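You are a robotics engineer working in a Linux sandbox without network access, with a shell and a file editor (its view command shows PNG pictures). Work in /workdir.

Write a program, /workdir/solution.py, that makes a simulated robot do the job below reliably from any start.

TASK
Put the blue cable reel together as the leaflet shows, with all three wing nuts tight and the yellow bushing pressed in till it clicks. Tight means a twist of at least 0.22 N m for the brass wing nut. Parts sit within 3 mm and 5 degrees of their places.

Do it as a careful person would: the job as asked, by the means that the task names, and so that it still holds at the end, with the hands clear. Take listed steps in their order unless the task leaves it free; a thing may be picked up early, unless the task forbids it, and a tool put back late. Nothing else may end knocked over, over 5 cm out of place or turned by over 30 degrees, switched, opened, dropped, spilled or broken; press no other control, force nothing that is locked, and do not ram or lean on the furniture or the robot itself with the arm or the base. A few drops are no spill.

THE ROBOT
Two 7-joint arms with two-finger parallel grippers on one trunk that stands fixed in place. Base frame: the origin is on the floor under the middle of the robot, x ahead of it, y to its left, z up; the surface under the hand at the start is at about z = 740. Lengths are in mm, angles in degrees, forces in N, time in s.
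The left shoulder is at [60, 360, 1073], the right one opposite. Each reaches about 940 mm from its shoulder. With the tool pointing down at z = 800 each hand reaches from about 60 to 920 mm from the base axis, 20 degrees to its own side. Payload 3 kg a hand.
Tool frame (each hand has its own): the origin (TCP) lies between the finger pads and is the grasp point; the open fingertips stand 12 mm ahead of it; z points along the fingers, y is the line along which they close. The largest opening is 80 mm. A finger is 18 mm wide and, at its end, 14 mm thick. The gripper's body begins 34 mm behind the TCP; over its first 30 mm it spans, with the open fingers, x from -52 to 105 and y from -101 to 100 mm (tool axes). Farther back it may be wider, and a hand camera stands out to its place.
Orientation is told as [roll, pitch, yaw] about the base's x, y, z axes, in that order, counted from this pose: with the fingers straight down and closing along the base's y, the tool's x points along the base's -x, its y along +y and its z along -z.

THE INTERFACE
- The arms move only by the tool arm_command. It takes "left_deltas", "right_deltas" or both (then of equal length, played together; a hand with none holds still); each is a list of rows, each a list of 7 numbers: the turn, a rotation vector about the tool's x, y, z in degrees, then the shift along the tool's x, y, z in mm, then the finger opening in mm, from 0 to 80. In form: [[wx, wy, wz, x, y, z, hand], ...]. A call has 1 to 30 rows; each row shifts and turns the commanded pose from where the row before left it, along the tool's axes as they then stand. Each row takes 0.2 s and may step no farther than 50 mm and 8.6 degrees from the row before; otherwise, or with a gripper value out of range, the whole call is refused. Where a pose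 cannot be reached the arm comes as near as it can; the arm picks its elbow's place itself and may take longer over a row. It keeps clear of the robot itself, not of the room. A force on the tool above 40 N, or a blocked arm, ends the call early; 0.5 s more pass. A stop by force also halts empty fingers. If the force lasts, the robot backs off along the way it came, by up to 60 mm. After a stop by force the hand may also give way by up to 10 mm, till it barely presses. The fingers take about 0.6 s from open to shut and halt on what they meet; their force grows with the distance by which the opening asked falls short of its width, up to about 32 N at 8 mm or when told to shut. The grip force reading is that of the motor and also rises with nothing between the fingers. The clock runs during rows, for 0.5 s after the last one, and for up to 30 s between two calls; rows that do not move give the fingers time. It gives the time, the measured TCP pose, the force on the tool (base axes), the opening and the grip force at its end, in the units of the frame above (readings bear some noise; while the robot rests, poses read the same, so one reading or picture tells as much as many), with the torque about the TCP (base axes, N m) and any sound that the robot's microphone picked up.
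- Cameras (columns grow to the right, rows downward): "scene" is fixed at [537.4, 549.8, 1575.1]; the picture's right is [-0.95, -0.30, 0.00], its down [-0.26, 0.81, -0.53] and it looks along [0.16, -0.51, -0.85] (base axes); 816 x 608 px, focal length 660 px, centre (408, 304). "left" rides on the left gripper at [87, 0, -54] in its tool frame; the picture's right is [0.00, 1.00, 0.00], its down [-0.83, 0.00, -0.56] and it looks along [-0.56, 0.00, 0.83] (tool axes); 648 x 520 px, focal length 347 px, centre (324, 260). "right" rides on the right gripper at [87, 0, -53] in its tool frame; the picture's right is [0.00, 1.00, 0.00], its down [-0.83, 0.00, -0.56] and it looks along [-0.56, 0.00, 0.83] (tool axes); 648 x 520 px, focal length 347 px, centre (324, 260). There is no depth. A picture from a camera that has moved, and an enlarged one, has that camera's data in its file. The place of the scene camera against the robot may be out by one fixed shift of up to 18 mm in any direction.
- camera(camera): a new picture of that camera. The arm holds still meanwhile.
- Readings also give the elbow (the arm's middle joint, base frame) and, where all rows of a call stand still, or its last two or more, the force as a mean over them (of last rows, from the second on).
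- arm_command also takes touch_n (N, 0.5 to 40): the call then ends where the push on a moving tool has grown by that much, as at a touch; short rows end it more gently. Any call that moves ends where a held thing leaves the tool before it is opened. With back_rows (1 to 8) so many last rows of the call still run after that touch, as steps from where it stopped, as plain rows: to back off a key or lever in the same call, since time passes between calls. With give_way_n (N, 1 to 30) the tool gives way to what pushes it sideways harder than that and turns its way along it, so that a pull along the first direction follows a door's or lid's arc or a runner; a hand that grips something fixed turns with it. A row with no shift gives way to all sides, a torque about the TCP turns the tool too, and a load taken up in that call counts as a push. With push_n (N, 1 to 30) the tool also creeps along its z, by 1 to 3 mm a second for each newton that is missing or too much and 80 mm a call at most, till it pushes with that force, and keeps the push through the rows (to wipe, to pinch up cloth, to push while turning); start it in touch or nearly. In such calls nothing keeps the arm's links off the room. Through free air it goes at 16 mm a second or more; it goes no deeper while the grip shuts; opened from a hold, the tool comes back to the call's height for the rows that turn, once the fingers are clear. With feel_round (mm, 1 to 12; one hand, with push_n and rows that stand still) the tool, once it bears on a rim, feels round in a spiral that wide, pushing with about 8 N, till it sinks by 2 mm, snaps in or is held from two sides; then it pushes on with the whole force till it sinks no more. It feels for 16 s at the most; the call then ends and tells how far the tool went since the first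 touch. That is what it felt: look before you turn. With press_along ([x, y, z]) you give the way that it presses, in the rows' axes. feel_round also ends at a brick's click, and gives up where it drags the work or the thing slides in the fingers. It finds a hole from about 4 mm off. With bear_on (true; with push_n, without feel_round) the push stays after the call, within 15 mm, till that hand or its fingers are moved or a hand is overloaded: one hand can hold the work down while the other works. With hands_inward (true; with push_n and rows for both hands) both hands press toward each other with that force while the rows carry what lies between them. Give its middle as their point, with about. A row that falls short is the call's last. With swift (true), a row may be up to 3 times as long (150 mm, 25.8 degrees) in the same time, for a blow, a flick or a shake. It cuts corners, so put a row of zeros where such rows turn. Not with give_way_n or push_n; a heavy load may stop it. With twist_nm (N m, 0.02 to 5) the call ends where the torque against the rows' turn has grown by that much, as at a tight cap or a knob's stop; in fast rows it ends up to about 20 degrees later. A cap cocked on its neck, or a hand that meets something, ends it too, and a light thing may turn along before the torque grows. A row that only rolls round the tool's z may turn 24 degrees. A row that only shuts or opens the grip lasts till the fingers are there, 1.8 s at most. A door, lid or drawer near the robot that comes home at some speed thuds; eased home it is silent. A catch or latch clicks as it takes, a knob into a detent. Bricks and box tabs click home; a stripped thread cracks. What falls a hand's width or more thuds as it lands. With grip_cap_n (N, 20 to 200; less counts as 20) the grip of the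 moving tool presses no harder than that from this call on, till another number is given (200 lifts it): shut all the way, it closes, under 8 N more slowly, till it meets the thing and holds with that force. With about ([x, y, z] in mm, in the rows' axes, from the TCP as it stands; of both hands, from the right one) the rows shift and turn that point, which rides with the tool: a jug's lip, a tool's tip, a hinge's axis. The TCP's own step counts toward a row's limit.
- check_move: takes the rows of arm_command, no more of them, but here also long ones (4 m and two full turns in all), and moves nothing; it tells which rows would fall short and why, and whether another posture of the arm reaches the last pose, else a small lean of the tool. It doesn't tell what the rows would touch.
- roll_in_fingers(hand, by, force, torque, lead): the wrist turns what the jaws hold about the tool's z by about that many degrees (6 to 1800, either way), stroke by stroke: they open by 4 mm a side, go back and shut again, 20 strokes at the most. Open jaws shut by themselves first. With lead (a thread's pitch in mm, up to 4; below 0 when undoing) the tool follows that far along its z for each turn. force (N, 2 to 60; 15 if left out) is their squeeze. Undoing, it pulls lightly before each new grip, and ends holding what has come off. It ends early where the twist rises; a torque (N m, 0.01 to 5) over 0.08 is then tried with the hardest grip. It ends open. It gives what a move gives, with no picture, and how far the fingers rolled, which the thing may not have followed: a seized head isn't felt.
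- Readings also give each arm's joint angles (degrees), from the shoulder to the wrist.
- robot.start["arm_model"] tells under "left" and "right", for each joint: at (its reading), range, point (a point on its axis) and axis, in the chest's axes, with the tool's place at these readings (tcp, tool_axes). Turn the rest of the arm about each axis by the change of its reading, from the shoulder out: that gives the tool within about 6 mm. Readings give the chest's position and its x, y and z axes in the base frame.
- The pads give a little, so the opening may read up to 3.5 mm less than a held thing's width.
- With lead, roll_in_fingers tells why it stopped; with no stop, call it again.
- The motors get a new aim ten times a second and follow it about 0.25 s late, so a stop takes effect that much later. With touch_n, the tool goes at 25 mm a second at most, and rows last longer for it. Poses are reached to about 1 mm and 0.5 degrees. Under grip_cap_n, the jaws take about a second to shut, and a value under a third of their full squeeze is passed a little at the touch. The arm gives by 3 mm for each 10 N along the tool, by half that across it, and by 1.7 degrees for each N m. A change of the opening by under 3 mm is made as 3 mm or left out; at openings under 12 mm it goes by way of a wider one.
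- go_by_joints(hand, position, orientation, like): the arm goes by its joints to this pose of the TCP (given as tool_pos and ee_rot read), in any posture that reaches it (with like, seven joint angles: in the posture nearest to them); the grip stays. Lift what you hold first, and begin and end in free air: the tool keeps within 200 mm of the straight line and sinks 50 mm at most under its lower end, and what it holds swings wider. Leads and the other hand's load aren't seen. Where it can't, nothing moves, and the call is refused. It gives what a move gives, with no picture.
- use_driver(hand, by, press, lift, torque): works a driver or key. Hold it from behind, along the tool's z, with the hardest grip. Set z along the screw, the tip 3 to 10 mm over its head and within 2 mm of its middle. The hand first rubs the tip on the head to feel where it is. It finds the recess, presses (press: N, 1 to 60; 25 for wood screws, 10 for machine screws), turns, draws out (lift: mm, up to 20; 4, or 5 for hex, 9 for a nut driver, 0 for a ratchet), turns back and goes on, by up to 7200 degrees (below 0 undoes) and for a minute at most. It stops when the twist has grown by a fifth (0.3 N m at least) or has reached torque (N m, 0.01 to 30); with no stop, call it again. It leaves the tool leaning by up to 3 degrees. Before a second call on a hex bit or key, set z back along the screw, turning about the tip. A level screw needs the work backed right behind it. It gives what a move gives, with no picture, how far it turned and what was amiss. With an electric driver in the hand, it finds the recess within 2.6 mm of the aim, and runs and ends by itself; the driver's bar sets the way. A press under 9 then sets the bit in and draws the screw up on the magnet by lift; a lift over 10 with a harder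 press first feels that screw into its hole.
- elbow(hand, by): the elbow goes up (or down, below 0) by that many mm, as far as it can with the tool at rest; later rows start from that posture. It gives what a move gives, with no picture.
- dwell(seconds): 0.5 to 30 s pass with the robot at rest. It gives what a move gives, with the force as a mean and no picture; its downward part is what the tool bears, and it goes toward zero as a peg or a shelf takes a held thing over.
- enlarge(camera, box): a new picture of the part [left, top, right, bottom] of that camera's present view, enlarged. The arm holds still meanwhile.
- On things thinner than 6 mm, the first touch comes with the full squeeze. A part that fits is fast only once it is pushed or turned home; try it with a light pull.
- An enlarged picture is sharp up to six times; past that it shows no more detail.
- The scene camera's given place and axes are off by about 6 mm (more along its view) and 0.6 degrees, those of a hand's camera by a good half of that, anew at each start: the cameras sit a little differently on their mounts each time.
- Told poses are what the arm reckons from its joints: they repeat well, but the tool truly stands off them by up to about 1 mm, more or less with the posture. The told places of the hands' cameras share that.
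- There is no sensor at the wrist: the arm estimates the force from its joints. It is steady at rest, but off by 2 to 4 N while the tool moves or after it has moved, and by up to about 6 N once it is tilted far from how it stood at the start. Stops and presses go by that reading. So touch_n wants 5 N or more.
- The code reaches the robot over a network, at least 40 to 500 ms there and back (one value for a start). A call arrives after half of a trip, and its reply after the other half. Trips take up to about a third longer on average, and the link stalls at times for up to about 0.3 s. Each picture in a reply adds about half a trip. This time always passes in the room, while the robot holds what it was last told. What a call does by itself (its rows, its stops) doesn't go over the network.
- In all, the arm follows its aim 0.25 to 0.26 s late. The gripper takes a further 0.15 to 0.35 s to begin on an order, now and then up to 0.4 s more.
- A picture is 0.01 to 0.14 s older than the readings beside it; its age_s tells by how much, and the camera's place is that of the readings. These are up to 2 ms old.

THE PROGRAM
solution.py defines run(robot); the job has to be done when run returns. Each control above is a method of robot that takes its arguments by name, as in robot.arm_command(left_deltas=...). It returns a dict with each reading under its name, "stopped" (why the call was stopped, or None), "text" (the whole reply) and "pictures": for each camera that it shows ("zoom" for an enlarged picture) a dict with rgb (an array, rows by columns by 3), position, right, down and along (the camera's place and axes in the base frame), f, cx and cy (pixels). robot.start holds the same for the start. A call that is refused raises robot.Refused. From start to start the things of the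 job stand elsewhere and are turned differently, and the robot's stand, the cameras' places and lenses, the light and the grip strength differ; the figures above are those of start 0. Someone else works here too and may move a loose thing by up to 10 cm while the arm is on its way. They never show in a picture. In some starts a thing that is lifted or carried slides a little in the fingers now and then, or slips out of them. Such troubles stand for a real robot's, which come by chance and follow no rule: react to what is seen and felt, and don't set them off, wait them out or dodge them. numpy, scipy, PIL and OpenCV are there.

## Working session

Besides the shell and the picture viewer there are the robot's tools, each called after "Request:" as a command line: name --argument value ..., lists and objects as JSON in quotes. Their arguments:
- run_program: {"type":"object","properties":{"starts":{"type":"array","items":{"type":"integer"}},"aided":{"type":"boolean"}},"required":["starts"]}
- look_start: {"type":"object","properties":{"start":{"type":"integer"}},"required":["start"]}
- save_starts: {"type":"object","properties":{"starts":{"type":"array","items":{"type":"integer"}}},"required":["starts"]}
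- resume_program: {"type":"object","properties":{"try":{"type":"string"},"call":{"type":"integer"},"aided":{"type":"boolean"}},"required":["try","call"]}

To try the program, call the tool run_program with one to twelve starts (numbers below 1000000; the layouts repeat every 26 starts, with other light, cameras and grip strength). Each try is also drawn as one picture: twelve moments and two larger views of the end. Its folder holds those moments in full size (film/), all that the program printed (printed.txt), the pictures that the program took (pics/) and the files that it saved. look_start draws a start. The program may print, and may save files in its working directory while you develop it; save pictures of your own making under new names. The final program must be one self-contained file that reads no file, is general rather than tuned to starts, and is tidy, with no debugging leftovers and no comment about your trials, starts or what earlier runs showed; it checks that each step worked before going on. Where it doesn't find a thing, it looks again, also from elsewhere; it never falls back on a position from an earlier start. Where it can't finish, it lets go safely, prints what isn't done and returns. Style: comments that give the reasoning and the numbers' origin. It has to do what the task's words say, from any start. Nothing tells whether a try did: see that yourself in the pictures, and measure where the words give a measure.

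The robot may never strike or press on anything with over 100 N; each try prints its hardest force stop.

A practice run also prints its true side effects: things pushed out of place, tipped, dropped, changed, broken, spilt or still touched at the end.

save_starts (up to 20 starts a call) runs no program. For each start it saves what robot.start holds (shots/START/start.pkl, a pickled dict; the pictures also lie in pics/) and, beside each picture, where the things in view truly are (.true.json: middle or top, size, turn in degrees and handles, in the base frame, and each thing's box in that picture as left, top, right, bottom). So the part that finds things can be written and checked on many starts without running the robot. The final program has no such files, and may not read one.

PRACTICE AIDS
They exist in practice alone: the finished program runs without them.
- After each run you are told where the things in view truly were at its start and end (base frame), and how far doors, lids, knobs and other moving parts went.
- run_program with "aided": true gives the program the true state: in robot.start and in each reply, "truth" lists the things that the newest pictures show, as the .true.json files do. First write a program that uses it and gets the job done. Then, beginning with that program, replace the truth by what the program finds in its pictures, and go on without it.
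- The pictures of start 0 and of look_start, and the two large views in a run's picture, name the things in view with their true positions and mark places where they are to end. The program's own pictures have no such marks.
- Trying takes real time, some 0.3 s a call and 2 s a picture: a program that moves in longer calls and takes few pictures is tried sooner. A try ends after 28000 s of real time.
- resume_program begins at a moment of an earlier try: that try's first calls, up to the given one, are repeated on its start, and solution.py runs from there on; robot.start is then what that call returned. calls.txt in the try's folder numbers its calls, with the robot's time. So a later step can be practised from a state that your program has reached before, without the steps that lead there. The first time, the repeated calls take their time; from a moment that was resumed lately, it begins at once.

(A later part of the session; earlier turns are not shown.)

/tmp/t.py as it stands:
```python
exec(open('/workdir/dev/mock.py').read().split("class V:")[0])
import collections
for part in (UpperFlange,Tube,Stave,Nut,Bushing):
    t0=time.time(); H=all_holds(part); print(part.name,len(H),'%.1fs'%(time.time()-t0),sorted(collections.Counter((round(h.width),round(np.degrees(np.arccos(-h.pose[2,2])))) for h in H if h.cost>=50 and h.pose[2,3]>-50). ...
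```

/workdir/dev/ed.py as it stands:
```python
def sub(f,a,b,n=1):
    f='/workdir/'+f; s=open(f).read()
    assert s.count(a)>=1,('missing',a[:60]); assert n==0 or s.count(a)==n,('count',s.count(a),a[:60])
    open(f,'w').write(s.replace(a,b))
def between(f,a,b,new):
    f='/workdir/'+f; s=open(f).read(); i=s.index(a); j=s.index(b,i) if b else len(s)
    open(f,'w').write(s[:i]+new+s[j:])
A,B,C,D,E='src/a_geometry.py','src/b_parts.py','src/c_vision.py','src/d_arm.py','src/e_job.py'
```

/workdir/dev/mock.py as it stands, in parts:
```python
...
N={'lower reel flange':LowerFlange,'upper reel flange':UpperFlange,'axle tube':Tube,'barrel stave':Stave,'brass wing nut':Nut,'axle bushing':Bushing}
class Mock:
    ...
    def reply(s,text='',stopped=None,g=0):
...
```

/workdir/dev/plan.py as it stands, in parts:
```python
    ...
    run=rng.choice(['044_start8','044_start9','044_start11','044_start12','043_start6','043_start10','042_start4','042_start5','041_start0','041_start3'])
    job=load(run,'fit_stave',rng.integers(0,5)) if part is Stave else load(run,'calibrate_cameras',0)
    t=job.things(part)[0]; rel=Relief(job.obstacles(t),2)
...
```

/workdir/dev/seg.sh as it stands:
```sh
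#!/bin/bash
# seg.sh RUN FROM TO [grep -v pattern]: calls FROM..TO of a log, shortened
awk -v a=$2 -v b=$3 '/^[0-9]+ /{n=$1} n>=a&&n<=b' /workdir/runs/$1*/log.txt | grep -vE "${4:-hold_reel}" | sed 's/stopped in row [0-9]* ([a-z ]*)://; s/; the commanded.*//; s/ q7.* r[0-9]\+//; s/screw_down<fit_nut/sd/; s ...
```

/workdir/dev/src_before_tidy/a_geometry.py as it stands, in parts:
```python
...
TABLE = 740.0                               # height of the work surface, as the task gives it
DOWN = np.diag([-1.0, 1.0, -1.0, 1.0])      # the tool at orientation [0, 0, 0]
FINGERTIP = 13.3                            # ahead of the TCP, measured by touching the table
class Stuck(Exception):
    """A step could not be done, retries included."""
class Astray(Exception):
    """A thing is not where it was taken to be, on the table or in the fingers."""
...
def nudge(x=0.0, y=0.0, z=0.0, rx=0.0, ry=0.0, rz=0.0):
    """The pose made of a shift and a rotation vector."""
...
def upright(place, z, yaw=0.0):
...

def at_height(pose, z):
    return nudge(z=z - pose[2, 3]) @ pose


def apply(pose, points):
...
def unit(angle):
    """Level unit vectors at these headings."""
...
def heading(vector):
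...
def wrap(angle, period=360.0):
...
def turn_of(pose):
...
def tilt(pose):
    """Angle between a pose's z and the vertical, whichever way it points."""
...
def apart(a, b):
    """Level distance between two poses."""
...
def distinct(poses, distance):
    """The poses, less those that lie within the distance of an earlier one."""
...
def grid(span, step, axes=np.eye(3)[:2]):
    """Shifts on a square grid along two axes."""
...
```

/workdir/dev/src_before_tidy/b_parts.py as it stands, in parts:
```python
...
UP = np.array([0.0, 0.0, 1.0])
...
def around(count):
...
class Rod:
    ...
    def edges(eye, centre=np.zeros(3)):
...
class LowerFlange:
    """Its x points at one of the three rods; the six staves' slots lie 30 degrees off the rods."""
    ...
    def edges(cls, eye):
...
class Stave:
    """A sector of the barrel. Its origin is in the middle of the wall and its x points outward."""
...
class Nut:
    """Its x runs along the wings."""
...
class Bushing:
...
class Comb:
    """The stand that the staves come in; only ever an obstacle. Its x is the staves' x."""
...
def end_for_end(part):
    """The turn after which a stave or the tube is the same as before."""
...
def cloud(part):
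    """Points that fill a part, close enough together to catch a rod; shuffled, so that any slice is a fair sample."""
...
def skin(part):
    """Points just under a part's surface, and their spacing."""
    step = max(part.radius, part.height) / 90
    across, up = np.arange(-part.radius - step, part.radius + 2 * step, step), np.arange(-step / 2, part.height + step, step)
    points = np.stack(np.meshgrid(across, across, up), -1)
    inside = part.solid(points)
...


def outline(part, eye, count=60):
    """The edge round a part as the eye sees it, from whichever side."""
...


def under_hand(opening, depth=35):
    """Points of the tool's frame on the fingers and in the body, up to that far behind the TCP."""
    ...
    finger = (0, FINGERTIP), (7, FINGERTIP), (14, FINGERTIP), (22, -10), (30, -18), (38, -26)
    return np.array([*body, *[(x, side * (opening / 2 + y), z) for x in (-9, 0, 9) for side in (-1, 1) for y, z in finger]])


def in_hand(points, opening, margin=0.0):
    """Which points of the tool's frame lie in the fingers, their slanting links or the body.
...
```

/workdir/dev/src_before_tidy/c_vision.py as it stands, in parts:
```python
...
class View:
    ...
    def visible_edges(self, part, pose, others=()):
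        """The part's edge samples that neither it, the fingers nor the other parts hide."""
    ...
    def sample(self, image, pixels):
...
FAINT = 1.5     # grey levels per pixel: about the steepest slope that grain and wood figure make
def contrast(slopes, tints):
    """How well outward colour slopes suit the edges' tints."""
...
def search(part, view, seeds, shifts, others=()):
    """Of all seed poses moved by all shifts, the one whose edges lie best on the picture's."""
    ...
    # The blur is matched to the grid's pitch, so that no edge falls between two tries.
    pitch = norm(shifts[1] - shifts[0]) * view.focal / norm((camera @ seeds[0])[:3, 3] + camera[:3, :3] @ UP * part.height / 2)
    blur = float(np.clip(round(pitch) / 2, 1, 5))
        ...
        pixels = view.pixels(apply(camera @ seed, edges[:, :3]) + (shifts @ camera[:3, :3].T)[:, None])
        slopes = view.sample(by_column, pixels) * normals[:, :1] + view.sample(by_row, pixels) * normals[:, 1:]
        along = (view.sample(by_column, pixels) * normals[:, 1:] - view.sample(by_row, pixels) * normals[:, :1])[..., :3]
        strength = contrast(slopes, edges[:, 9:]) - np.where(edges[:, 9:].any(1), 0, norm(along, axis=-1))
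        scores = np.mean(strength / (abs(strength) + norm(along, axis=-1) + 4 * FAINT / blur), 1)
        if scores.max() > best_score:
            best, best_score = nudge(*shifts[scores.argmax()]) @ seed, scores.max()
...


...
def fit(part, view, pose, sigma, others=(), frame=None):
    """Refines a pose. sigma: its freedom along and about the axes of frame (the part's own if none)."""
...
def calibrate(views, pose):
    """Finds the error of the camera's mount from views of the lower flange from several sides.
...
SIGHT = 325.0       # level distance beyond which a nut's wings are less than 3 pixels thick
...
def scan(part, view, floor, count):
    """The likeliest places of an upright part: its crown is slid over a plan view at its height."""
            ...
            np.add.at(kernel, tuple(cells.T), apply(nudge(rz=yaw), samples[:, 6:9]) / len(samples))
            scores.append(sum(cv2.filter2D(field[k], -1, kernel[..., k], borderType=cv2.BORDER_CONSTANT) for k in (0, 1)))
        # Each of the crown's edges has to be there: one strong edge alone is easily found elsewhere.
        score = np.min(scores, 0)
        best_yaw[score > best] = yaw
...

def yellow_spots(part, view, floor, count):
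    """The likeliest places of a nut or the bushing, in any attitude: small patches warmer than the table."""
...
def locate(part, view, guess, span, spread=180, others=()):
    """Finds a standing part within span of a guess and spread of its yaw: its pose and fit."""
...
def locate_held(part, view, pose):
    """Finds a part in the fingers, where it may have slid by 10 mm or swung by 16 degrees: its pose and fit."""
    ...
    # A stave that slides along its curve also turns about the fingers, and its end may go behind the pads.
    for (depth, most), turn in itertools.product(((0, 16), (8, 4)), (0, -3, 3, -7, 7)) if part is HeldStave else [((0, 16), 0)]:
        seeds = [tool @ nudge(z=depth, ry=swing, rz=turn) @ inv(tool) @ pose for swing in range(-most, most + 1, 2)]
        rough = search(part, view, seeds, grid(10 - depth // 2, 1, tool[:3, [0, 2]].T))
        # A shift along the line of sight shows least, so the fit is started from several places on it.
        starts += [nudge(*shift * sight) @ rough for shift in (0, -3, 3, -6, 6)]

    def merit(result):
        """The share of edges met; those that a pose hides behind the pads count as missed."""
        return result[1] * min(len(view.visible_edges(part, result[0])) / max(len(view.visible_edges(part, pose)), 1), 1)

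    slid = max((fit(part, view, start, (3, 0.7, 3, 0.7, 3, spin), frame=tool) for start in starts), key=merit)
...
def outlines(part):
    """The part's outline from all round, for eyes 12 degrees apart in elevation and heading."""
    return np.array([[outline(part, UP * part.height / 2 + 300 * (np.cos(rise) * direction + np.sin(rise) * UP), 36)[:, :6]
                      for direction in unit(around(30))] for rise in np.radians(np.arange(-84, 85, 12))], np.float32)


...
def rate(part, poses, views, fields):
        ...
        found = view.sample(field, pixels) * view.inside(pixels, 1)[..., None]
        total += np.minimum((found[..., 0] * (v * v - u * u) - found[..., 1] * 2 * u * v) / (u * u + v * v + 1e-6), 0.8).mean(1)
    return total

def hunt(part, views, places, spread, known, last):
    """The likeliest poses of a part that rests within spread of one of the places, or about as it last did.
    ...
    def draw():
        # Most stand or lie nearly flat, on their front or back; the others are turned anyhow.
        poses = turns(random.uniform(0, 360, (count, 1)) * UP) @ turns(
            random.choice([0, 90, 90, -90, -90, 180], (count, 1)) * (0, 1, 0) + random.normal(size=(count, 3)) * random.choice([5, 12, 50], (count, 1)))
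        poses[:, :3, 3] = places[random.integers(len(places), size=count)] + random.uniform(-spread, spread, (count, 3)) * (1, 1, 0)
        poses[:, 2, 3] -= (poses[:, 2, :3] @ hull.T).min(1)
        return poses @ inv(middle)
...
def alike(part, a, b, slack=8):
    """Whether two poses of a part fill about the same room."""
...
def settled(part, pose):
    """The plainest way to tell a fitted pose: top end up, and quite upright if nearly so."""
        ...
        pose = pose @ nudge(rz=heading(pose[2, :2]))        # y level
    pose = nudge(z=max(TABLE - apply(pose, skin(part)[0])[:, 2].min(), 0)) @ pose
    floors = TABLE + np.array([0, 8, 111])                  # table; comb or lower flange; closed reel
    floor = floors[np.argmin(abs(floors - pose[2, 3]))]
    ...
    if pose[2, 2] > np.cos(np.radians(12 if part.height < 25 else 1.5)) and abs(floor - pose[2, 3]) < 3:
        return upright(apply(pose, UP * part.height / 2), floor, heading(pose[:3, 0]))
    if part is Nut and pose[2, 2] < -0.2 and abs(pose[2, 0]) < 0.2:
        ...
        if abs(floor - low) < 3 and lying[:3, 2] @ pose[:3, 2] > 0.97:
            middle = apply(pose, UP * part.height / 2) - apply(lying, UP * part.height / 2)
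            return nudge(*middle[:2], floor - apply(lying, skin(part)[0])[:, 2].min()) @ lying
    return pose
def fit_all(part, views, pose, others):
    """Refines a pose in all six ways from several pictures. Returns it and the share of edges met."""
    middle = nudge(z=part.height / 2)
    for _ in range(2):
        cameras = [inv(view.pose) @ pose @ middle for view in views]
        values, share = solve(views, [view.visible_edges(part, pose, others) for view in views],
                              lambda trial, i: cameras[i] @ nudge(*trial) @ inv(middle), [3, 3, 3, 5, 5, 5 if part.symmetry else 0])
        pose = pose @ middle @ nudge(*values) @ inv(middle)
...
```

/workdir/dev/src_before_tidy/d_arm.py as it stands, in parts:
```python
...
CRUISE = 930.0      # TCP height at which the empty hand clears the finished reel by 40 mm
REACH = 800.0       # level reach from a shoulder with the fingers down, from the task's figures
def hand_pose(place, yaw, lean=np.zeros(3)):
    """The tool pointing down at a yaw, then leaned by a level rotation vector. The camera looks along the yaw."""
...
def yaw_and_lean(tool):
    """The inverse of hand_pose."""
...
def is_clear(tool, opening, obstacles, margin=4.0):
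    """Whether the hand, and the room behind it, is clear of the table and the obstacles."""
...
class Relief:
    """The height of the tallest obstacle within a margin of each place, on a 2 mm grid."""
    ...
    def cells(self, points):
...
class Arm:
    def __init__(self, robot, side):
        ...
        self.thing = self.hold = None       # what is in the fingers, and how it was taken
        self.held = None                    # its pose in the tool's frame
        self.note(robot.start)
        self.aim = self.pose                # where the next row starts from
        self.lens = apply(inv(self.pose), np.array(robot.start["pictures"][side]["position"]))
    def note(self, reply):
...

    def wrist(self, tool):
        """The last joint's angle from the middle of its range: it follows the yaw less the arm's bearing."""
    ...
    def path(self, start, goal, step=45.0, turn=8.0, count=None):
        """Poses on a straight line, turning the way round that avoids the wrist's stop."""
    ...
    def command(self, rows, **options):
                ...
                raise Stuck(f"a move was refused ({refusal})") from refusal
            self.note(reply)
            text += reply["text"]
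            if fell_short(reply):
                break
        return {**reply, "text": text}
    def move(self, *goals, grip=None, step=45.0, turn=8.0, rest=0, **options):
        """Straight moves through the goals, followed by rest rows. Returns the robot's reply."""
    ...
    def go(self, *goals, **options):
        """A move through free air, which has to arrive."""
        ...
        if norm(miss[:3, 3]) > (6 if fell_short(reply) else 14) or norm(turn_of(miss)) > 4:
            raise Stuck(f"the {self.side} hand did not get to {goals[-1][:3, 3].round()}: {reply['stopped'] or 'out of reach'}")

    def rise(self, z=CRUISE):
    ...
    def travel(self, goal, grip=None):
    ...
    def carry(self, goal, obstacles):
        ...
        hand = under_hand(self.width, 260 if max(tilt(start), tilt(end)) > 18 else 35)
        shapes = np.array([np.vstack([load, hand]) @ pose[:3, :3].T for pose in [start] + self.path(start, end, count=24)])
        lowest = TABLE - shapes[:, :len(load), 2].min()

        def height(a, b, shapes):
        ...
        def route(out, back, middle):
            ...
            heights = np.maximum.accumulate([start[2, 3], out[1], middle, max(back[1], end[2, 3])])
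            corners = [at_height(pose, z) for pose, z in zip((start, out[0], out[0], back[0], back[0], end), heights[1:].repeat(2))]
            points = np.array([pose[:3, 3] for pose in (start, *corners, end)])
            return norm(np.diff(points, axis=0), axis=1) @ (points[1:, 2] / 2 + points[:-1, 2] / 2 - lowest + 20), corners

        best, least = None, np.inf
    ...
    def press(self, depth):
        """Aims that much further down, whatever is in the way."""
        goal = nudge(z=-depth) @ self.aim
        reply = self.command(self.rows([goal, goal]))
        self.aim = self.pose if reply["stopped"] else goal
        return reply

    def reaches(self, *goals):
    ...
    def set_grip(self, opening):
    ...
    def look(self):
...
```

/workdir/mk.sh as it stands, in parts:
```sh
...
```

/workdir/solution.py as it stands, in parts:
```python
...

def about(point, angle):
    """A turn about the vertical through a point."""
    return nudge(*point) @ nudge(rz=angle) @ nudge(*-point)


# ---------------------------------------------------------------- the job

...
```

```bash
cd /workdir && python3 - <<'P'
import sys; sys.path.insert(0,'dev')
from ed import *
# ---- a, b
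sub(A,'''DOWN = np.diag''','''DECK = TABLE + 111                          # of the upper flange's plate on the closed reel, measured by touch
DOWN = np.diag''')
sub(B,'''    across, up = np.arange(-part.radius - step, part.radius + 2 * step, step), np.arange(-step / 2, part.height + step, step)
''','''    across = np.arange(-part.radius - step, part.radius + 2 * step, step)
    up = np.arange(-step / 2, part.height + step, step)
''')
sub(B,'''def outline(part, eye, count=60):''','''def middle_of(part, pose):
    return apply(pose, UP * part.height / 2)


def lowest(part, pose):
    """The height of a part's lowest point."""
    return apply(pose, skin(part)[0])[:, 2].min()


def footprint(part, pose):
    return apply(pose, cloud(part)[:2000])[:, :2]


def outline(part, eye, count=60):''')
sub(B,'''    return np.array([*body, *[(x, side * (opening / 2 + y), z) for x in (-9, 0, 9) for side in (-1, 1) for y, z in finger]])
''','''    fingers = [(x, side * (opening / 2 + y), z) for x in (-9, 0, 9) for side in (-1, 1) for y, z in finger]
    return np.array(body + fingers)
''')
# ---- c
sub(C,'''norm((camera @ seeds[0])[:3, 3] + camera[:3, :3] @ UP * part.height / 2)''','''norm(middle_of(part, camera @ seeds[0]))''')
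sub(C,'''        slopes = view.sample(by_column, pixels) * normals[:, :1] + view.sample(by_row, pixels) * normals[:, 1:]
        along = (view.sample(by_column, pixels) * normals[:, 1:] - view.sample(by_row, pixels) * normals[:, :1])[..., :3]
        strength = contrast(slopes, edges[:, 9:]) - np.where(edges[:, 9:].any(1), 0, norm(along, axis=-1))
        scores = np.mean(strength / (abs(strength) + norm(along, axis=-1) + 4 * FAINT / blur), 1)
''','''        right, down = view.sample(by_column, pixels), view.sample(by_row, pixels)
        across = right * normals[:, :1] + down * normals[:, 1:]
        # A slope along the edge speaks against it.
        along = norm((right * normals[:, 1:] - down * normals[:, :1])[..., :3], axis=-1)
        strength = contrast(across, edges[:, 9:]) - np.where(edges[:, 9:].any(1), 0, along)
        scores = np.mean(strength / (abs(strength) + along + 4 * FAINT / blur), 1)
''')
sub(C,'''            scores.append(sum(cv2.filter2D(field[k], -1, kernel[..., k], borderType=cv2.BORDER_CONSTANT) for k in (0, 1)))
''','''            scores.append(sum(cv2.filter2D(field[k], -1, kernel[..., k], borderType=cv2.BORDER_CONSTANT)
                              for k in (0, 1)))
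''')
sub(C,'''    for (depth, most), turn in itertools.product(((0, 16), (8, 4)), (0, -3, 3, -7, 7)) if part is HeldStave else [((0, 16), 0)]:
''','''    slides = itertools.product(((0, 16), (8, 4)), (0, -3, 3, -7, 7)) if part is HeldStave else [((0, 16), 0)]
    for (depth, most), turn in slides:
''')
sub(C,'''    def merit(result):
        """The share of edges met; those that a pose hides behind the pads count as missed."""
        return result[1] * min(len(view.visible_edges(part, result[0])) / max(len(view.visible_edges(part, pose)), 1), 1)
''','''    expected = max(len(view.visible_edges(part, pose)), 1)

    def merit(result):
        """The share of edges met; those that a pose hides behind the pads count as missed."""
        return result[1] * min(len(view.visible_edges(part, result[0])) / expected, 1)
''')
sub(C,'''for shift in (0, -3, 3, -6, 6)]

    expected''','''for shift in (0, -3, 3, -6, 6)]
    expected''')
sub(C,'''    return np.array([[outline(part, UP * part.height / 2 + 300 * (np.cos(rise) * direction + np.sin(rise) * UP), 36)[:, :6]
                      for direction in unit(around(30))] for rise in np.radians(np.arange(-84, 85, 12))], np.float32)
''','''    rings = [UP * part.height / 2 + 300 * (np.cos(rise) * unit(around(30)) + np.sin(rise) * UP)
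             for rise in np.radians(np.arange(-84, 85, 12))]
    return np.array([[outline(part, eye, 36)[:, :6] for eye in ring] for ring in rings], np.float32)
''')
sub(C,'''        total += np.minimum((found[..., 0] * (v * v - u * u) - found[..., 1] * 2 * u * v) / (u * u + v * v + 1e-6), 0.8).mean(1)
''','''        agreement = (found[..., 0] * (v * v - u * u) - found[..., 1] * 2 * u * v) / (u * u + v * v + 1e-6)
        total += np.minimum(agreement, 0.8).mean(1)
''')
between(C,'''        poses = turns(random.uniform(0, 360''','''        poses[:, 2, 3] -= ''','''        yaws = random.uniform(0, 360, (count, 1)) * UP
        tips = random.choice([0, 90, 90, -90, -90, 180], (count, 1)) * (0, 1, 0)
        poses = turns(yaws) @ turns(tips + random.normal(size=(count, 3)) * random.choice([5, 12, 50], (count, 1)))
        poses[:, :3, 3] = places[random.integers(len(places), size=count)]
        poses[:, :2, 3] += random.uniform(-spread, spread, (count, 2))
''')
sub(C,'''    middle = nudge(z=part.height / 2)
    for _ in range(2):''','''    middle, sigma = nudge(z=part.height / 2), (3, 3, 3, 5, 5, 5 if part.symmetry else 0)
    for _ in range(2):''')
sub(C,'''@ inv(middle), [3, 3, 3, 5, 5, 5 if part.symmetry else 0])''','''@ inv(middle), sigma)''')
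sub(C,'apply(pose, skin(part)[0])[:, 2].min()','lowest(part, pose)',2)
sub(C,'apply(lying, skin(part)[0])[:, 2].min()','lowest(part, lying)')
sub(C,'apply(pose, UP * part.height / 2)','middle_of(part, pose)',2)
sub(C,'apply(lying, UP * part.height / 2)','middle_of(part, lying)')
sub(C,"floors = TABLE + np.array([0, 8, 111])                  # table; comb or lower flange; closed reel","floors = np.array([TABLE, TABLE + 8, DECK])             # the second is the comb's and the lower flange's")
# ---- d
sub(D,'''            raise Stuck(f"the {self.side} hand did not get to {goals[-1][:3, 3].round()}: {reply['stopped'] or 'out of reach'}")
''','''            reason = reply["stopped"] or "out of reach"
            raise Stuck(f"the {self.side} hand did not get to {goals[-1][:3, 3].round()} ({reason})")
''')
sub(D,'''        shapes = np.array([np.vstack([load, hand]) @ pose[:3, :3].T for pose in [start] + self.path(start, end, count=24)])
        lowest = TABLE - shapes[:, :len(load), 2].min()
''','''        turning = [start] + self.path(start, end, count=24)
        shapes = np.array([np.vstack([load, hand]) @ pose[:3, :3].T for pose in turning])
        ground = TABLE - shapes[:, :len(load), 2].min()
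''')
sub(D,'''            corners = [at_height(pose, z) for pose, z in zip((start, out[0], out[0], back[0], back[0], end), heights[1:].repeat(2))]
            points = np.array([pose[:3, 3] for pose in (start, *corners, end)])
            return norm(np.diff(points, axis=0), axis=1) @ (points[1:, 2] / 2 + points[:-1, 2] / 2 - lowest + 20), corners
''','''            corners = list(map(at_height, (start, out[0], out[0], back[0], back[0], end), heights[1:].repeat(2)))
            points = np.array([pose[:3, 3] for pose in (start, *corners, end)])
            weights = (points[1:, 2] + points[:-1, 2]) / 2 - ground + 20
            return norm(np.diff(points, axis=0), axis=1) @ weights, corners
''')
sub(D,'''        self.held = None                    # its pose in the tool's frame
''','''        self.held = None                    # its pose in the tool's frame
        self.clicked = False                # whether something was heard to snap in during its moves
''')
sub(D,'''            self.note(reply)
            text += reply["text"]
''','''            self.note(reply)
            self.clicked |= bool(re.search("heard:.*(snap|click)", reply["text"]))
            text += reply["text"]
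''')
sub(D,'''        """Aims that much further down, whatever is in the way."""''','''        """Aims that much further down, whatever is in the way. Returns whether the robot has stopped by itself."""''')
sub(D,'''        self.aim = self.pose if reply["stopped"] else goal
        return reply
''','''        self.aim = self.pose if reply["stopped"] else goal
        return bool(reply["stopped"])
''')
P
cat > src/e_job.py <<'P'
# ---------------------------------------------------------------- ways to hold the parts

# pose: the tool in the part's frame; cost: how much worse than the plain hold; opening: to come
# with; width: what the gripper reads when it has the part.
Hold = collections.namedtuple("Hold", "pose cost opening width")

# Near the top, so that the fingertips stay over the neighbours that the part is set between.
PLAIN = {Tube: Hold(hand_pose(83 * UP, 0), 0, 56, 31.8),
         Stave: Hold(hand_pose(92 * UP, 90), 0, 30, 7.2),
         UpperFlange: Hold(hand_pose(29.5 * UP, 0), 0, 70, 44.8),
         Nut: Hold(hand_pose(15.5 * UP, 0), 0, 30, 13.6),
         Bushing: Hold(hand_pose(26 * UP, 0), 0, 64, 39.0)}


def fitting_holds(part):
    """The holds from above in which a part can go into its place."""
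    plain = PLAIN[part]
    if part is Stave:
        # Off the middle, or leaning along or across the wall, the hand gets to the back of the comb too.
        choices = itertools.product((-90, 90), (0, -10, 10), (0, -8, 8, -15, 15), (0, -3, 3, -6, 6))
        return [plain._replace(pose=about(Stave.axis, offset) @ nudge(*plain.pose[:3, 3], ry=across)
                               @ nudge(rz=yaw) @ DOWN @ nudge(ry=along),
                               cost=3 * abs(offset) + 6 * abs(along) + 20 * abs(across))
                for yaw, offset, along, across in choices]
    if part is Nut:
        # The pads hold the hub; the wings fit between them up to 30 degrees askew.
        return [plain._replace(pose=nudge(rz=yaw + askew) @ plain.pose, cost=10 * abs(askew))
                for yaw in (0, 180) for askew in (0, -18, 18)]
    return [plain._replace(pose=nudge(rz=yaw) @ plain.pose) for yaw in around(12)]


def pinches(part):
    """The lines along which the pads can close on a part: middle, yaw, opening and width."""
    sizes = PLAIN[part].opening, PLAIN[part].width
    if part is Stave:
        # From edge to edge, allowing for the 7 degrees by which it rocks on its back, or across the wall.
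        return ([((-5.4, 0, z), yaw, 80, 70.0) for z in (84, 66, 48) for yaw in (0, 7, -7, 180, 187, 173)]
                + [(apply(about(Stave.axis, offset), 88 * UP), offset + yaw, 22, sizes[1])
                   for offset in (0, -18, 18) for yaw in (-90, 90)])
    if part is Nut:
        # By the hub, or from one wing's tip to the other's.
        return ([(5 * UP, yaw, *sizes) for yaw in (0, 180, 20, 160, 200, 340)]
                + [(14 * UP, yaw, 50, 33.0) for yaw in (90, 270)])
    heights, count = {Tube: ((80, 55), 12), UpperFlange: ((29.5,), 12), Bushing: ((16,), 24)}[part]
    return [(z * UP, yaw, *sizes) for z in heights for yaw in around(count)]


@functools.lru_cache(None)
def all_holds(part):
    """Also the holds from the side, for a part that lies, leans, is hemmed in or is far off."""
    small = part.height < 25
    swings = 0, *np.outer((21, 38, 53, 70, 90, 112, 135, 160, 180)[:9 if small else 5], (-1, 1)).flat
    choices = itertools.product(pinches(part), (0, 3, 6, 8, 10, 12, 14), (0, -5, 5) if small else (0,), swings)
    holds = [Hold(hand_pose(middle, yaw) @ nudge(ry=swing) @ nudge(x=aside, z=-back),
                  50 + abs(swing) + 5 * (back + abs(aside)), opening, width)
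             for (middle, yaw, opening, width), back, aside, swing in choices]

    def bites(hold):
        """Whether the open hand clears the part, whose whole width lies at least 1.5 mm within the pads' rims."""
        points = apply(inv(hold.pose), skin(part)[0][::5])
        x, y, z = points.T
        between = y[(abs(x) < 7.5) & (z > -8) & (z < FINGERTIP - 1.5)]
        return len(between) and np.ptp(between) > hold.width - 1.5 and not in_hand(points, hold.opening, 0.5).any()

    holds = fitting_holds(part) + list(filter(bites, holds))
    return holds + [hold._replace(pose=end_for_end(part) @ hold.pose) for hold in holds if part in (Stave, Tube)]


def rests(part):
    """Attitudes in which a part can be let go, the best first: standing, else lying level.

    By their centres of mass, the small parts right themselves from a tilt of up to 45 degrees.
    """
    for angle in {Nut: (0, 20, 33, Nut.on_side), Bushing: (0, 20, 33, 75), UpperFlange: (0,)}.get(part, (0, 90)):
        turns = [nudge(rx=tip) if part is Nut else nudge(ry=tip) for tip in {angle, -angle}]
        turns += [end_for_end(part)] * (part in (Stave, Tube) and angle == 0)
        # The fingertips may come down 3 mm before the part does.
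        yield angle, [nudge(*-middle_of(part, turn)[:2], 3 - lowest(part, turn)) @ turn for turn in turns]


def squared(held, hold):
    """A part's pose in the tool's frame once the pads have turned it flat to them and centred it."""
    normal = held[:3, :3] @ unit(heading(hold.pose[:3, 1]))
    held = nudge(0, 0, 0, *np.degrees(np.cross(normal, (0, 1, 0)))) @ held
    return nudge(y=-apply(held, hold.pose[:3, 3])[1]) @ held


def approach(part, hold):
    """How far back along its fingers the hand has to start, for the tips to be 6 mm short of the part."""
    points = apply(inv(hold.pose), cloud(part))
    return FINGERTIP + 6 - points[abs(points[:, 0]) < 24, 2].min()


# ---------------------------------------------------------------- turning a wing nut

class Winding:
    """Turns a nut clockwise on its rod, whose thread has a pitch of 1 mm and is 6 mm long.

    Angles count clockwise from the hand's yaw at the start of a stroke.
    """
    STIFFNESS = 0.003       # N m a degree past the seat, measured with the wrist
    TIGHT = 0.3             # the task's 0.22 N m, and a margin for the reading

    def __init__(self, arm, nut, first):
        self.arm, self.nut, self.first = arm, nut, first
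        self.rod, self.height = nut.pose[:2, 3], nut.pose[2, 3] - DECK
        self.wings = (first - heading(nut.pose[:3, 0]) + 30) % 180 - 30
        self.past = 0.0     # how far it is beyond its seat

    def over(self, angle, lift=0.0):
        """The hand's pose: its fingertips follow the hub down, and stay 5 mm over the flange."""
        return hand_pose((*self.rod, DECK + 17 + max(self.height, 2) + lift), self.first - angle)

    def wind_back(self, angle, to, lift=0.0):
        """Lifted 18 mm, the fingertips pass over the wings. Only rows that do nothing but roll may turn fast."""
        arm, over = self.arm, self.over
        arm.move(*arm.path(arm.aim, over(angle, lift)), over(angle, 18), over(to, 18), over(to, 7), over(to, lift),
                 turn=22)
        if (arm.pose - over(to, lift))[2, 3] > 3.5:
            raise Astray(self.nut)

    def run_down(self):
        """Spins a nut that has had its first half turn down to its seat.

        The fingers stand astride the hub and push the wings, which lag 38 degrees behind. At the
        seat the wings start to press the jaws apart.
        """
        arm, angle, self.height = self.arm, 180, 5.5
        arm.set_grip(22)
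        arm.go(self.over(angle), grip=18)
        while arm.squeeze < 3 and self.height > 0:
            self.wind_back(angle - 20, 0)
            # Near the seat the strokes are cut short, or the whole reel would turn along.
            for angle in (210,) if self.height > 1 else (70, 140, 210):
                arm.move(self.over(angle), turn=22)
                if arm.squeeze >= 3:
                    break
            self.height -= 0.5
        self.wings = angle - 38
        arm.set_grip(24)

    def take_up(self):
        """Comes back to a nut that was left on its rod. It may be nearly tight, so the first stroke is short."""
        self.arm.travel(self.over(self.wings + 25, 18), grip=24)
        self.wind_back(self.wings + 25, self.wings + 25)
        self.past = 130

    def tighten(self):
        """Turns on with the jaws shut on the hub. Returns whether the nut is tight.

        The pads' rims drive the wings, which now lag by 31 degrees. The aim is 160 degrees past the
        seat, for twice the twist asked for.
        """
        arm, stalls, tight = self.arm, 0, False
        for _ in range(40):
            if self.wings > 150:
                self.wind_back(self.wings + 25, self.wings - 155, -2)
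                self.wings, self.height = self.wings - 180, max(self.height - 0.5, 0)
            arm.go(self.over(self.wings + 25, -2))
            arm.set_grip(0)
            if abs(arm.width - PLAIN[Nut].width) > 2.5:
                break
            # From about 1.5 N m on the wings would pry the jaws apart.
            end = min(self.wings + max(160 - self.past, 30), 179)
            stopped = arm.move(self.over(end + 31, -2), turn=6, twist_nm=1.0)["stopped"]
            gain = max((self.first - yaw_and_lean(arm.pose)[0] + 60) % 360 - 60 - 31 - self.wings, 0)
            # The wrist's friction falsifies the twist reading by up to 0.25 N m, but not its drop on letting go.
            loaded = arm.twist
            arm.set_grip(24)
            twist = loaded - arm.twist
            # Too little twist for the angle shows that the seat came later than was thought.
            self.wings, self.past = self.wings + gain, min(self.past + gain, 70 + max(twist, 0) / self.STIFFNESS)
            # A nut can catch on the flange, which a new grip mostly gets past; five stalls are its end.
            stalls += bool(stopped and gain < 10)
            if tight := twist > self.TIGHT and (self.past > 145 or stalls >= 5):
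                break
        arm.set_grip(24)
        arm.rise()
        self.nut.pose = upright(self.rod, DECK + self.height, self.first - self.wings)
        return tight


# ---------------------------------------------------------------- the job

# The least share of a part's edges that has to be met in a picture: more than chance edges of the
# table and of other parts give, and less than a dim or blurred picture leaves.
SURE = {LowerFlange: 0.55, UpperFlange: 0.65, ClosedReel: 0.5, Tube: 0.6, Stave: 0.62, Nut: 0.45, Bushing: 0.5,
        Rod: 0.6}
# The same for a part in any attitude, in several pictures at once.
FOUND = {UpperFlange: 0.7, Tube: 0.66, Stave: 0.7, Nut: 0.55, Bushing: 0.6}

# Seats in the lower flange's frame, measured on parts pushed into place.
SEATS = {Tube: [nudge(z=17, rz=yaw) for yaw in around(12)],
         Stave: [nudge(z=8, rz=yaw) @ nudge(*-Stave.axis) for yaw in around(6) + 30],
         UpperFlange: [nudge(z=96, rz=yaw) for yaw in around(3)],
         Nut: [nudge(*rod[:2], DECK - TABLE) for rod in LowerFlange.rods],
         Bushing: [nudge(z=115, rz=yaw) for yaw in around(12)]}


class Thing:
    def __init__(self, part, pose):
        self.part, self.pose = part, pose


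class Assembly:
    def __init__(self, robot):
        self.left, self.right = self.arms = Arm(robot, "left"), Arm(robot, "right")
        self.reel = None        # pose of the lower flange
        self.fitted = []        # (part, pose in the lower flange's frame) of all that is in place
        self.loose = []         # the things on the table
        self.busy = None        # the thing that was worked on last
        self.stave_side = 0     # the sign of the comb's y
        self.knack = collections.defaultdict(lambda: np.zeros(2))   # by kind, the shift with which parts go in

    # ---- what is where

    def arm_on(self, side):
        """The hand on the side with that sign of y, with the other one out of its way."""
        arm, other = self.arms if side > 0 else self.arms[::-1]
        if other.pose[1, 3] * other.outward < 390 or other.pose[2, 3] < 990:
            other.park()
        return arm

    def inner_arm(self):
        """The hand that is nearer to the middle, and so has the shorter way to the reel."""
        return self.arm_on(-self.left.pose[1, 3] - self.right.pose[1, 3])

    def on_reel(self):
        return [(part, self.reel @ pose) for part, pose in self.fitted]

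    def obstacles(self, but=None):
        return ([(LowerFlange, self.reel)] + self.on_reel()
                + [(thing.part, thing.pose) for thing in self.loose if thing is not but])

    def things(self, part):
        return [thing for thing in self.loose if thing.part is part]

    def seats(self, part):
        return [pose for kind, pose in self.fitted if kind is part]

    def free_seats(self, part, also_taken=()):
        taken = [*self.seats(part), *also_taken]
        return [seat for seat in SEATS[part] if all(apart(seat, other) > 30 for other in taken)]

    @staticmethod
    def look_round(arm, place, yaws=(0, -80), back=120, z=1015):
        """Pictures of the table round a place. Yaw 0 sees it from the robot's side, -90 from the arm's own."""
        views = []
        for yaw in np.multiply(yaws, arm.outward):
            arm.travel(arm.within_reach(hand_pose((*(place - back * unit(yaw)[:2]), z), yaw), 60), grip=80)
            views.append(arm.look())
        return views

    @staticmethod
    def detect(part, views, count):
        """Up to count standing parts of a kind, the surest first."""
        floor = TABLE + 8 * (part is Stave)     # the comb's base is 8 mm thick
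        found = []
        finder = yellow_spots if part in (Nut, Bushing) else scan
        guesses = distinct([guess for view in views for guess in finder(part, view, floor, min(count + 2, 5))], 10)
        for guess in guesses:
            # Each picture is fitted on its own, as the cameras need not be calibrated yet. From
            # afar a model is too small to tell anything.
            near = [view for view in views if apart(view.pose, guess) < SIGHT + 1.5 * (part.radius - Nut.radius)
                    and len(view.visible_edges(part, guess)) > 40]
            near.sort(key=lambda view: apart(view.pose, guess))
            pose, share = max((locate(part, view, guess, 13, 9 if part is Stave else 180) for view in near[:3]),
                              key=lambda result: result[1], default=(None, 0))
            # The best of several pictures is held to a higher mark.
            if share > SURE[part] + 0.13:
                found.append((pose, share))
                if part is Stave:
                    # The staves are as brown as the table, but each one tells where its neighbours stand.
                    guesses[:] = distinct(guesses + [pose @ nudge(*step) for step in Comb.steps], 10)
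        return distinct([pose for pose, _ in sorted(found, key=lambda item: -item[1])], part.radius)[:count]

    def survey(self):
        """Finds all parts, looking from more places for as long as one is missing."""
        wanted = {LowerFlange: 1, UpperFlange: 1, Tube: 1, Stave: 6, Nut: 3, Bushing: 1}
        found = {part: [] for part in wanted}
        views = []
        # The middle of each hand's share of the table, then its inner and its outer part.
        for x, y in ((710, 230), (780, 120), (720, 350)):
            for side in (-1, 1):
                views += self.look_round(self.arm_on(side), np.array([x, side * y]))
            found = {part: found[part] if len(found[part]) == count else self.detect(part, views, count)
                     for part, count in wanted.items()}
            missing = [part.name for part, count in wanted.items() if len(found[part]) < count]
            if not missing:
                break
        else:
            raise Stuck("could not find every " + ", ".join(missing))
        self.reel = found.pop(LowerFlange)[0]
        self.loose = [Thing(part, pose) for part, poses in found.items() for pose in poses]
        middle = np.mean(found[Stave], 0)
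        self.loose.append(Thing(Comb, upright(middle[:3, 3], TABLE, heading(middle[:3, 0]))))
        self.stave_side = np.sign(middle[1, 3])

    def guesses(self, thing, views, centre):
        """Poses that the thing might have, in any attitude, within some 140 mm of a place."""
        part, others = thing.part, self.obstacles(thing)
        if part is UpperFlange:
            # It is too broad to rest other than nearly level: low down, or on the staves or rods.
            return [locate(part, view, guess, 10)[0] for view in views[:2] for floor in (0, 12, 100, 114)
                    for guess in scan(part, view, TABLE + floor, 2) if floor < 50 or apart(guess, self.reel) < 100]
        if part in (Nut, Bushing):
            spots = [spot for floor in (TABLE, DECK)
                     for spot in distinct([spot for view in views for spot in yellow_spots(part, view, floor, 6)], 12)
                     if (floor == DECK) == (apart(spot, self.reel) < 120) and apart(spot, nudge(*centre)) < 200
                     and all(apart(spot, pose) > 15 for kind, pose in others if kind in (Nut, Bushing))]
            return [pose for spot in spots for pose in hunt(part, views, spot[None, :3, 3], 10, [], spot)]
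        # A stave or the tube may also lie on a flange or the comb.
        places = grid(120, 40) + (*centre, TABLE)
        relief = Relief([item for item in others if item[0] in (LowerFlange, UpperFlange, Comb)])
        raised = places + np.outer(np.minimum(relief.heights[relief.cells(places)] - TABLE, 16), UP)
        known = [pose for kind, pose in others if kind is part]
        return hunt(part, views, np.unique(np.vstack([places, raised]), axis=0), 20, known, thing.pose)

    def find_again(self, thing):
        """Looks for a thing that is not where it was: there first, then all round. It may have fallen over."""
        part, others = thing.part, self.obstacles(thing)
        known = [pose for kind, pose in others if kind is part]
        for shift in ((0, 0), (0, 0), *170 * unit(around(6) + 30)[:, :2]):
            centre = np.clip(thing.pose[:2, 3] + shift, (620, -450), (840, 450))
            views = self.look_round(self.arm_on(centre[1]), centre, (40, -35, -110, -185), 55, 970)
            near = [item for item in others if apart(item[1], nudge(*centre)) < 330 and item[0] is not Comb]
            fits = [fit_all(part, views, settled(part, guess), near) for guess in self.guesses(thing, views, centre)]
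            for pose, share in sorted(fits, key=lambda item: -item[1] - 0.03 * item[0][2, 2]):
                # Others of its kind may have been pushed a little, as with the comb.
                if share > FOUND[part] and not any(alike(part, pose, other, 15) for other in known):
                    thing.pose = settled(part, pose)
                    return
        raise Stuck(f"lost the {part.name}")

    def top_flange(self):
        """The flange by which the reel is seen from above, and its pose in the reel's frame."""
        return (ClosedReel, self.seats(UpperFlange)[0]) if self.seats(UpperFlange) else (LowerFlange, np.eye(4))

    def see_reel(self, view, close=False):
        """Updates the reel's pose from a picture. False if it is not about where it was.

        From close by too little of it is seen to search for it; then it is only trimmed.
        """
        part, local = self.top_flange()
        others = ([item for item in self.on_reel() if item[0] is not UpperFlange]
                  + [(thing.part, thing.pose) for thing in self.loose if apart(thing.pose, self.reel) < 170])
        if close:
            # The upper flange has 1 mm of play on the rods, and it is its own collar that takes the bushing.
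            model = UpperFlange if part is ClosedReel else part
            pose, share = fit(model, view, self.reel @ local, (0.5, 0.5, 0.3, 0, 0, 0.1), others)
        else:
            pose, share = locate(part, view, self.reel @ local, 12, 60 if part is ClosedReel else 15, others)
        if share > SURE[part]:
            self.reel = at_height(pose @ inv(local), TABLE)
        return share > SURE[part] - 0.2 * close

    def look_at_reel(self, arm, yaw=0.0, z=975.0):
        """Finds the reel anew from above, also if it has been moved."""
        for _ in range(3):
            arm.travel(arm.within_reach(hand_pose((*(self.reel[:3, 3] - 40 * unit(yaw))[:2], z), yaw)))
            view = arm.look()
            if self.see_reel(view):
                return view
            part, local = self.top_flange()
            for guess in scan(part, view, TABLE + local[2, 3], 2):
                if apart(guess, self.reel) < 150:
                    yaw_before = heading((self.reel @ local)[:3, 0])
                    pose = locate(part, view, guess @ nudge(rz=yaw_before), 12)[0]
                    self.reel = at_height(pose @ inv(local), TABLE)
                    break
            z += 25
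        raise Stuck("lost sight of the reel")

    def check_reel(self, arm):
        """Looks whether the parts on top are within the task's 3 mm and 5 degrees; any other is loose again."""
        doubtful = self.fitted[-1:] if self.seats(UpperFlange) else self.fitted
        for yaw in (0, -70 * arm.outward, -140 * arm.outward):
            view = self.look_at_reel(arm, yaw)
            doubtful = [item for item in doubtful if not self.is_seated(view, *item)]
            if not doubtful:
                return
        self.fitted = [item for item in self.fitted if all(item is not other for other in doubtful)]
        strays = [Thing(part, self.reel @ seat) for part, seat in doubtful]
        self.loose += strays
        for thing in strays:
            self.busy = thing
            self.find_again(thing)

    def is_seated(self, view, part, seat):
        part, goal = ClosedReel if part is UpperFlange else part, self.reel @ seat
        others = [item for item in self.on_reel() if apart(item[1], goal) > 1]
        pose, share = fit(part, view, goal, (2, 2, 2, 1.5, 1.5, 2 if part.symmetry else 0), others)
        miss = inv(goal) @ pose
        return share > SURE[part] and norm(miss[:3, 3]) < 3 and norm(turn_of(miss)) < 4

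    # ---- getting ready

    def best_place(self):
        """Where the reel is in reach of both hands and leaves the most room round the other parts."""
        room = {Nut: 115, Bushing: 75}      # from the rim, for the hand's body beside them
        things = [thing for thing in self.loose if all(thing is not arm.thing for arm in self.arms)]
        outlines = [footprint(thing.part, thing.pose) for thing in things]

        def cost(place):
            # The farthest wing nut stands some 40 mm beyond the middle.
            total = sum(3 * max(apart(place, arm.shoulder) - (REACH - 50), 0) for arm in self.arms)
            way = np.linspace(self.reel[:2, 3], place[:2, 3], 6)
            for thing, points in zip(things, outlines):
                gaps = norm(points[:, None] - way, axis=2).min(0) - LowerFlange.radius
                total += 50 * max(min(15, gaps[0] - 2) - gaps.min(), 0)
                total += max(room.get(thing.part, -100) - apart(place, thing.pose) + LowerFlange.radius, 0) / 2
            return total + 0.1 * apart(place, self.reel)

        # No nearer than x = 670, where the arms still have room to work side by side.
        return min((upright((x, y), TABLE) for x in range(670, 810, 6) for y in range(-60, 81, 6)), key=cost)

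    def rod_hold(self, arm, shift):
        """The hand's pose on the rod that leads in a shift: drawn by it, the flange follows without turning."""
        rod = max(apply(self.reel, LowerFlange.rods), key=lambda rod: rod @ shift)
        radial, bearing = heading(rod - self.reel[:3, 3]), heading(rod - arm.shoulder[:3, 3])
        # Leaning back, the hand reaches further; by the rod's very end it stays over the staves.
        for lean, z in itertools.product((0, 20, 35), (100, 119)):
            tools = [hand_pose(rod + z * UP, (bearing if lean else radial) + flip, lean * unit(bearing - 90))
                     for flip in (0, 180)]
            for tool in sorted(tools, key=lambda tool: abs(arm.wrist(tool))):
                if (arm.stretch(tool) < 8 and is_clear(tool, 24, self.obstacles(), 1.5)
                        and arm.reaches(nudge(z=50) @ tool, tool, nudge(*shift) @ tool)):
                    return tool
        return None

    def draw_reel_near(self):
        """Slides the open reel into the hands' common reach, as far as that can be done."""
        arm = self.arm_on(self.stave_side)
        for _ in range(4):
            self.look_at_reel(arm)
            shift = (self.best_place() - self.reel)[:3, 3]
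            if norm(shift) < 12 or (tool := self.rod_hold(arm, shift)) is None:
                return
            arm.travel(nudge(z=50) @ tool, grip=24)
            before = self.reel
            if not self.see_reel(arm.look()):
                continue
            tool = self.reel @ inv(before) @ tool
            arm.go(nudge(z=50) @ tool)
            if not arm.move(tool, step=8, touch_n=8)["stopped"]:
                arm.set_grip(0)
                if arm.width > 3:
                    arm.move(nudge(*shift) @ arm.aim, step=8, touch_n=12)
                    self.reel = nudge(*(arm.pose - tool)[:2, 3]) @ self.reel
                arm.set_grip(24)
        self.look_at_reel(arm)

    def calibrate_camera(self, side):
        arm = self.arm_on(side)
        # From all round and from several heights, the mount's error and the flange's place can be told apart.
        stations = (55, 950), (-25, 975), (-110, 930), (-190, 960)
        views = [self.look_at_reel(arm, yaw * arm.outward, z) for yaw, z in stations]
        self.reel, share = calibrate(views, self.reel)
        if share < SURE[LowerFlange]:
            raise Stuck(f"the {arm.side} camera's pictures do not agree")

    def get_ready(self):
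        self.survey()
        # The first calibration is for gripping a rod. The later ones are finer, as the reel is then nearer.
        self.calibrate_camera(self.stave_side)
        self.draw_reel_near()
        self.calibrate_camera(-self.stave_side)
        self.calibrate_camera(self.stave_side)

    # ---- taking a part

    def choose_hold(self, arm, thing, holds, targets):
        """The best hold that is clear and in reach where the thing is and at one of the targets, and that target."""
        obstacles = self.obstacles(thing)

        def strain(tool):
            stretch, wrist = arm.stretch(tool), abs(arm.wrist(tool))
            if stretch > 8 or wrist > 170 or tool[2, 2] > -0.05:
                return np.inf
            return 10 * max(stretch + 8, 0) + wrist / 5 + 5 * max(wrist - 145, 0)

        @functools.lru_cache(None)
        def can_take(index):
            hold = holds[index]
            tool = thing.pose @ hold.pose
            hover = tool @ nudge(z=-approach(thing.part, hold) - 12)
            way = [nudge(z=z) @ pose for z in (0, 40, 80) for pose in (tool, hover)]
            return (all(is_clear(pose, hold.opening, obstacles) for pose in way)
                    and arm.reaches(at_height(hover, CRUISE), hover, tool))

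        ranked = []
        for index, hold in enumerate(holds):
            tool = thing.pose @ hold.pose
            if is_clear(tool, hold.opening, ()) and (first := hold.cost + strain(tool)) < np.inf:
                ranked += [(first + strain(target @ hold.pose), index, target) for target in targets]
        tries = 0
        for cost, index, target in sorted(ranked, key=lambda item: item[0]):
            if cost == np.inf or tries == 25:
                break
            hold = holds[index]
            if is_clear(target @ hold.pose, hold.width + 10, obstacles, 1) and can_take(index):
                tools = [pose @ hold.pose for pose in (thing.pose, target)]
                if arm.reaches(*[at_height(tool, z) for tool in tools for z in (CRUISE, tool[2, 3], CRUISE)]):
                    return hold, target
                tries += 1
        return None, None

    def grip(self, arm, thing, hold):
        """Looks closely, grips the thing and lifts it off."""
        part, back = thing.part, approach(thing.part, hold)
        arm.travel(thing.pose @ hold.pose @ nudge(z=-back - 12), grip=hold.opening)
        view, pose = arm.look(), thing.pose
        if pose[2, 2] > 0.9995:
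            pose, share = locate(part, view, pose, 12, 16)
            if part is Stave:       # it may lean in the comb
                pose, share = fit(part, view, pose, (1, 1, 0.3, 0.3, 1.5, 2))
        else:
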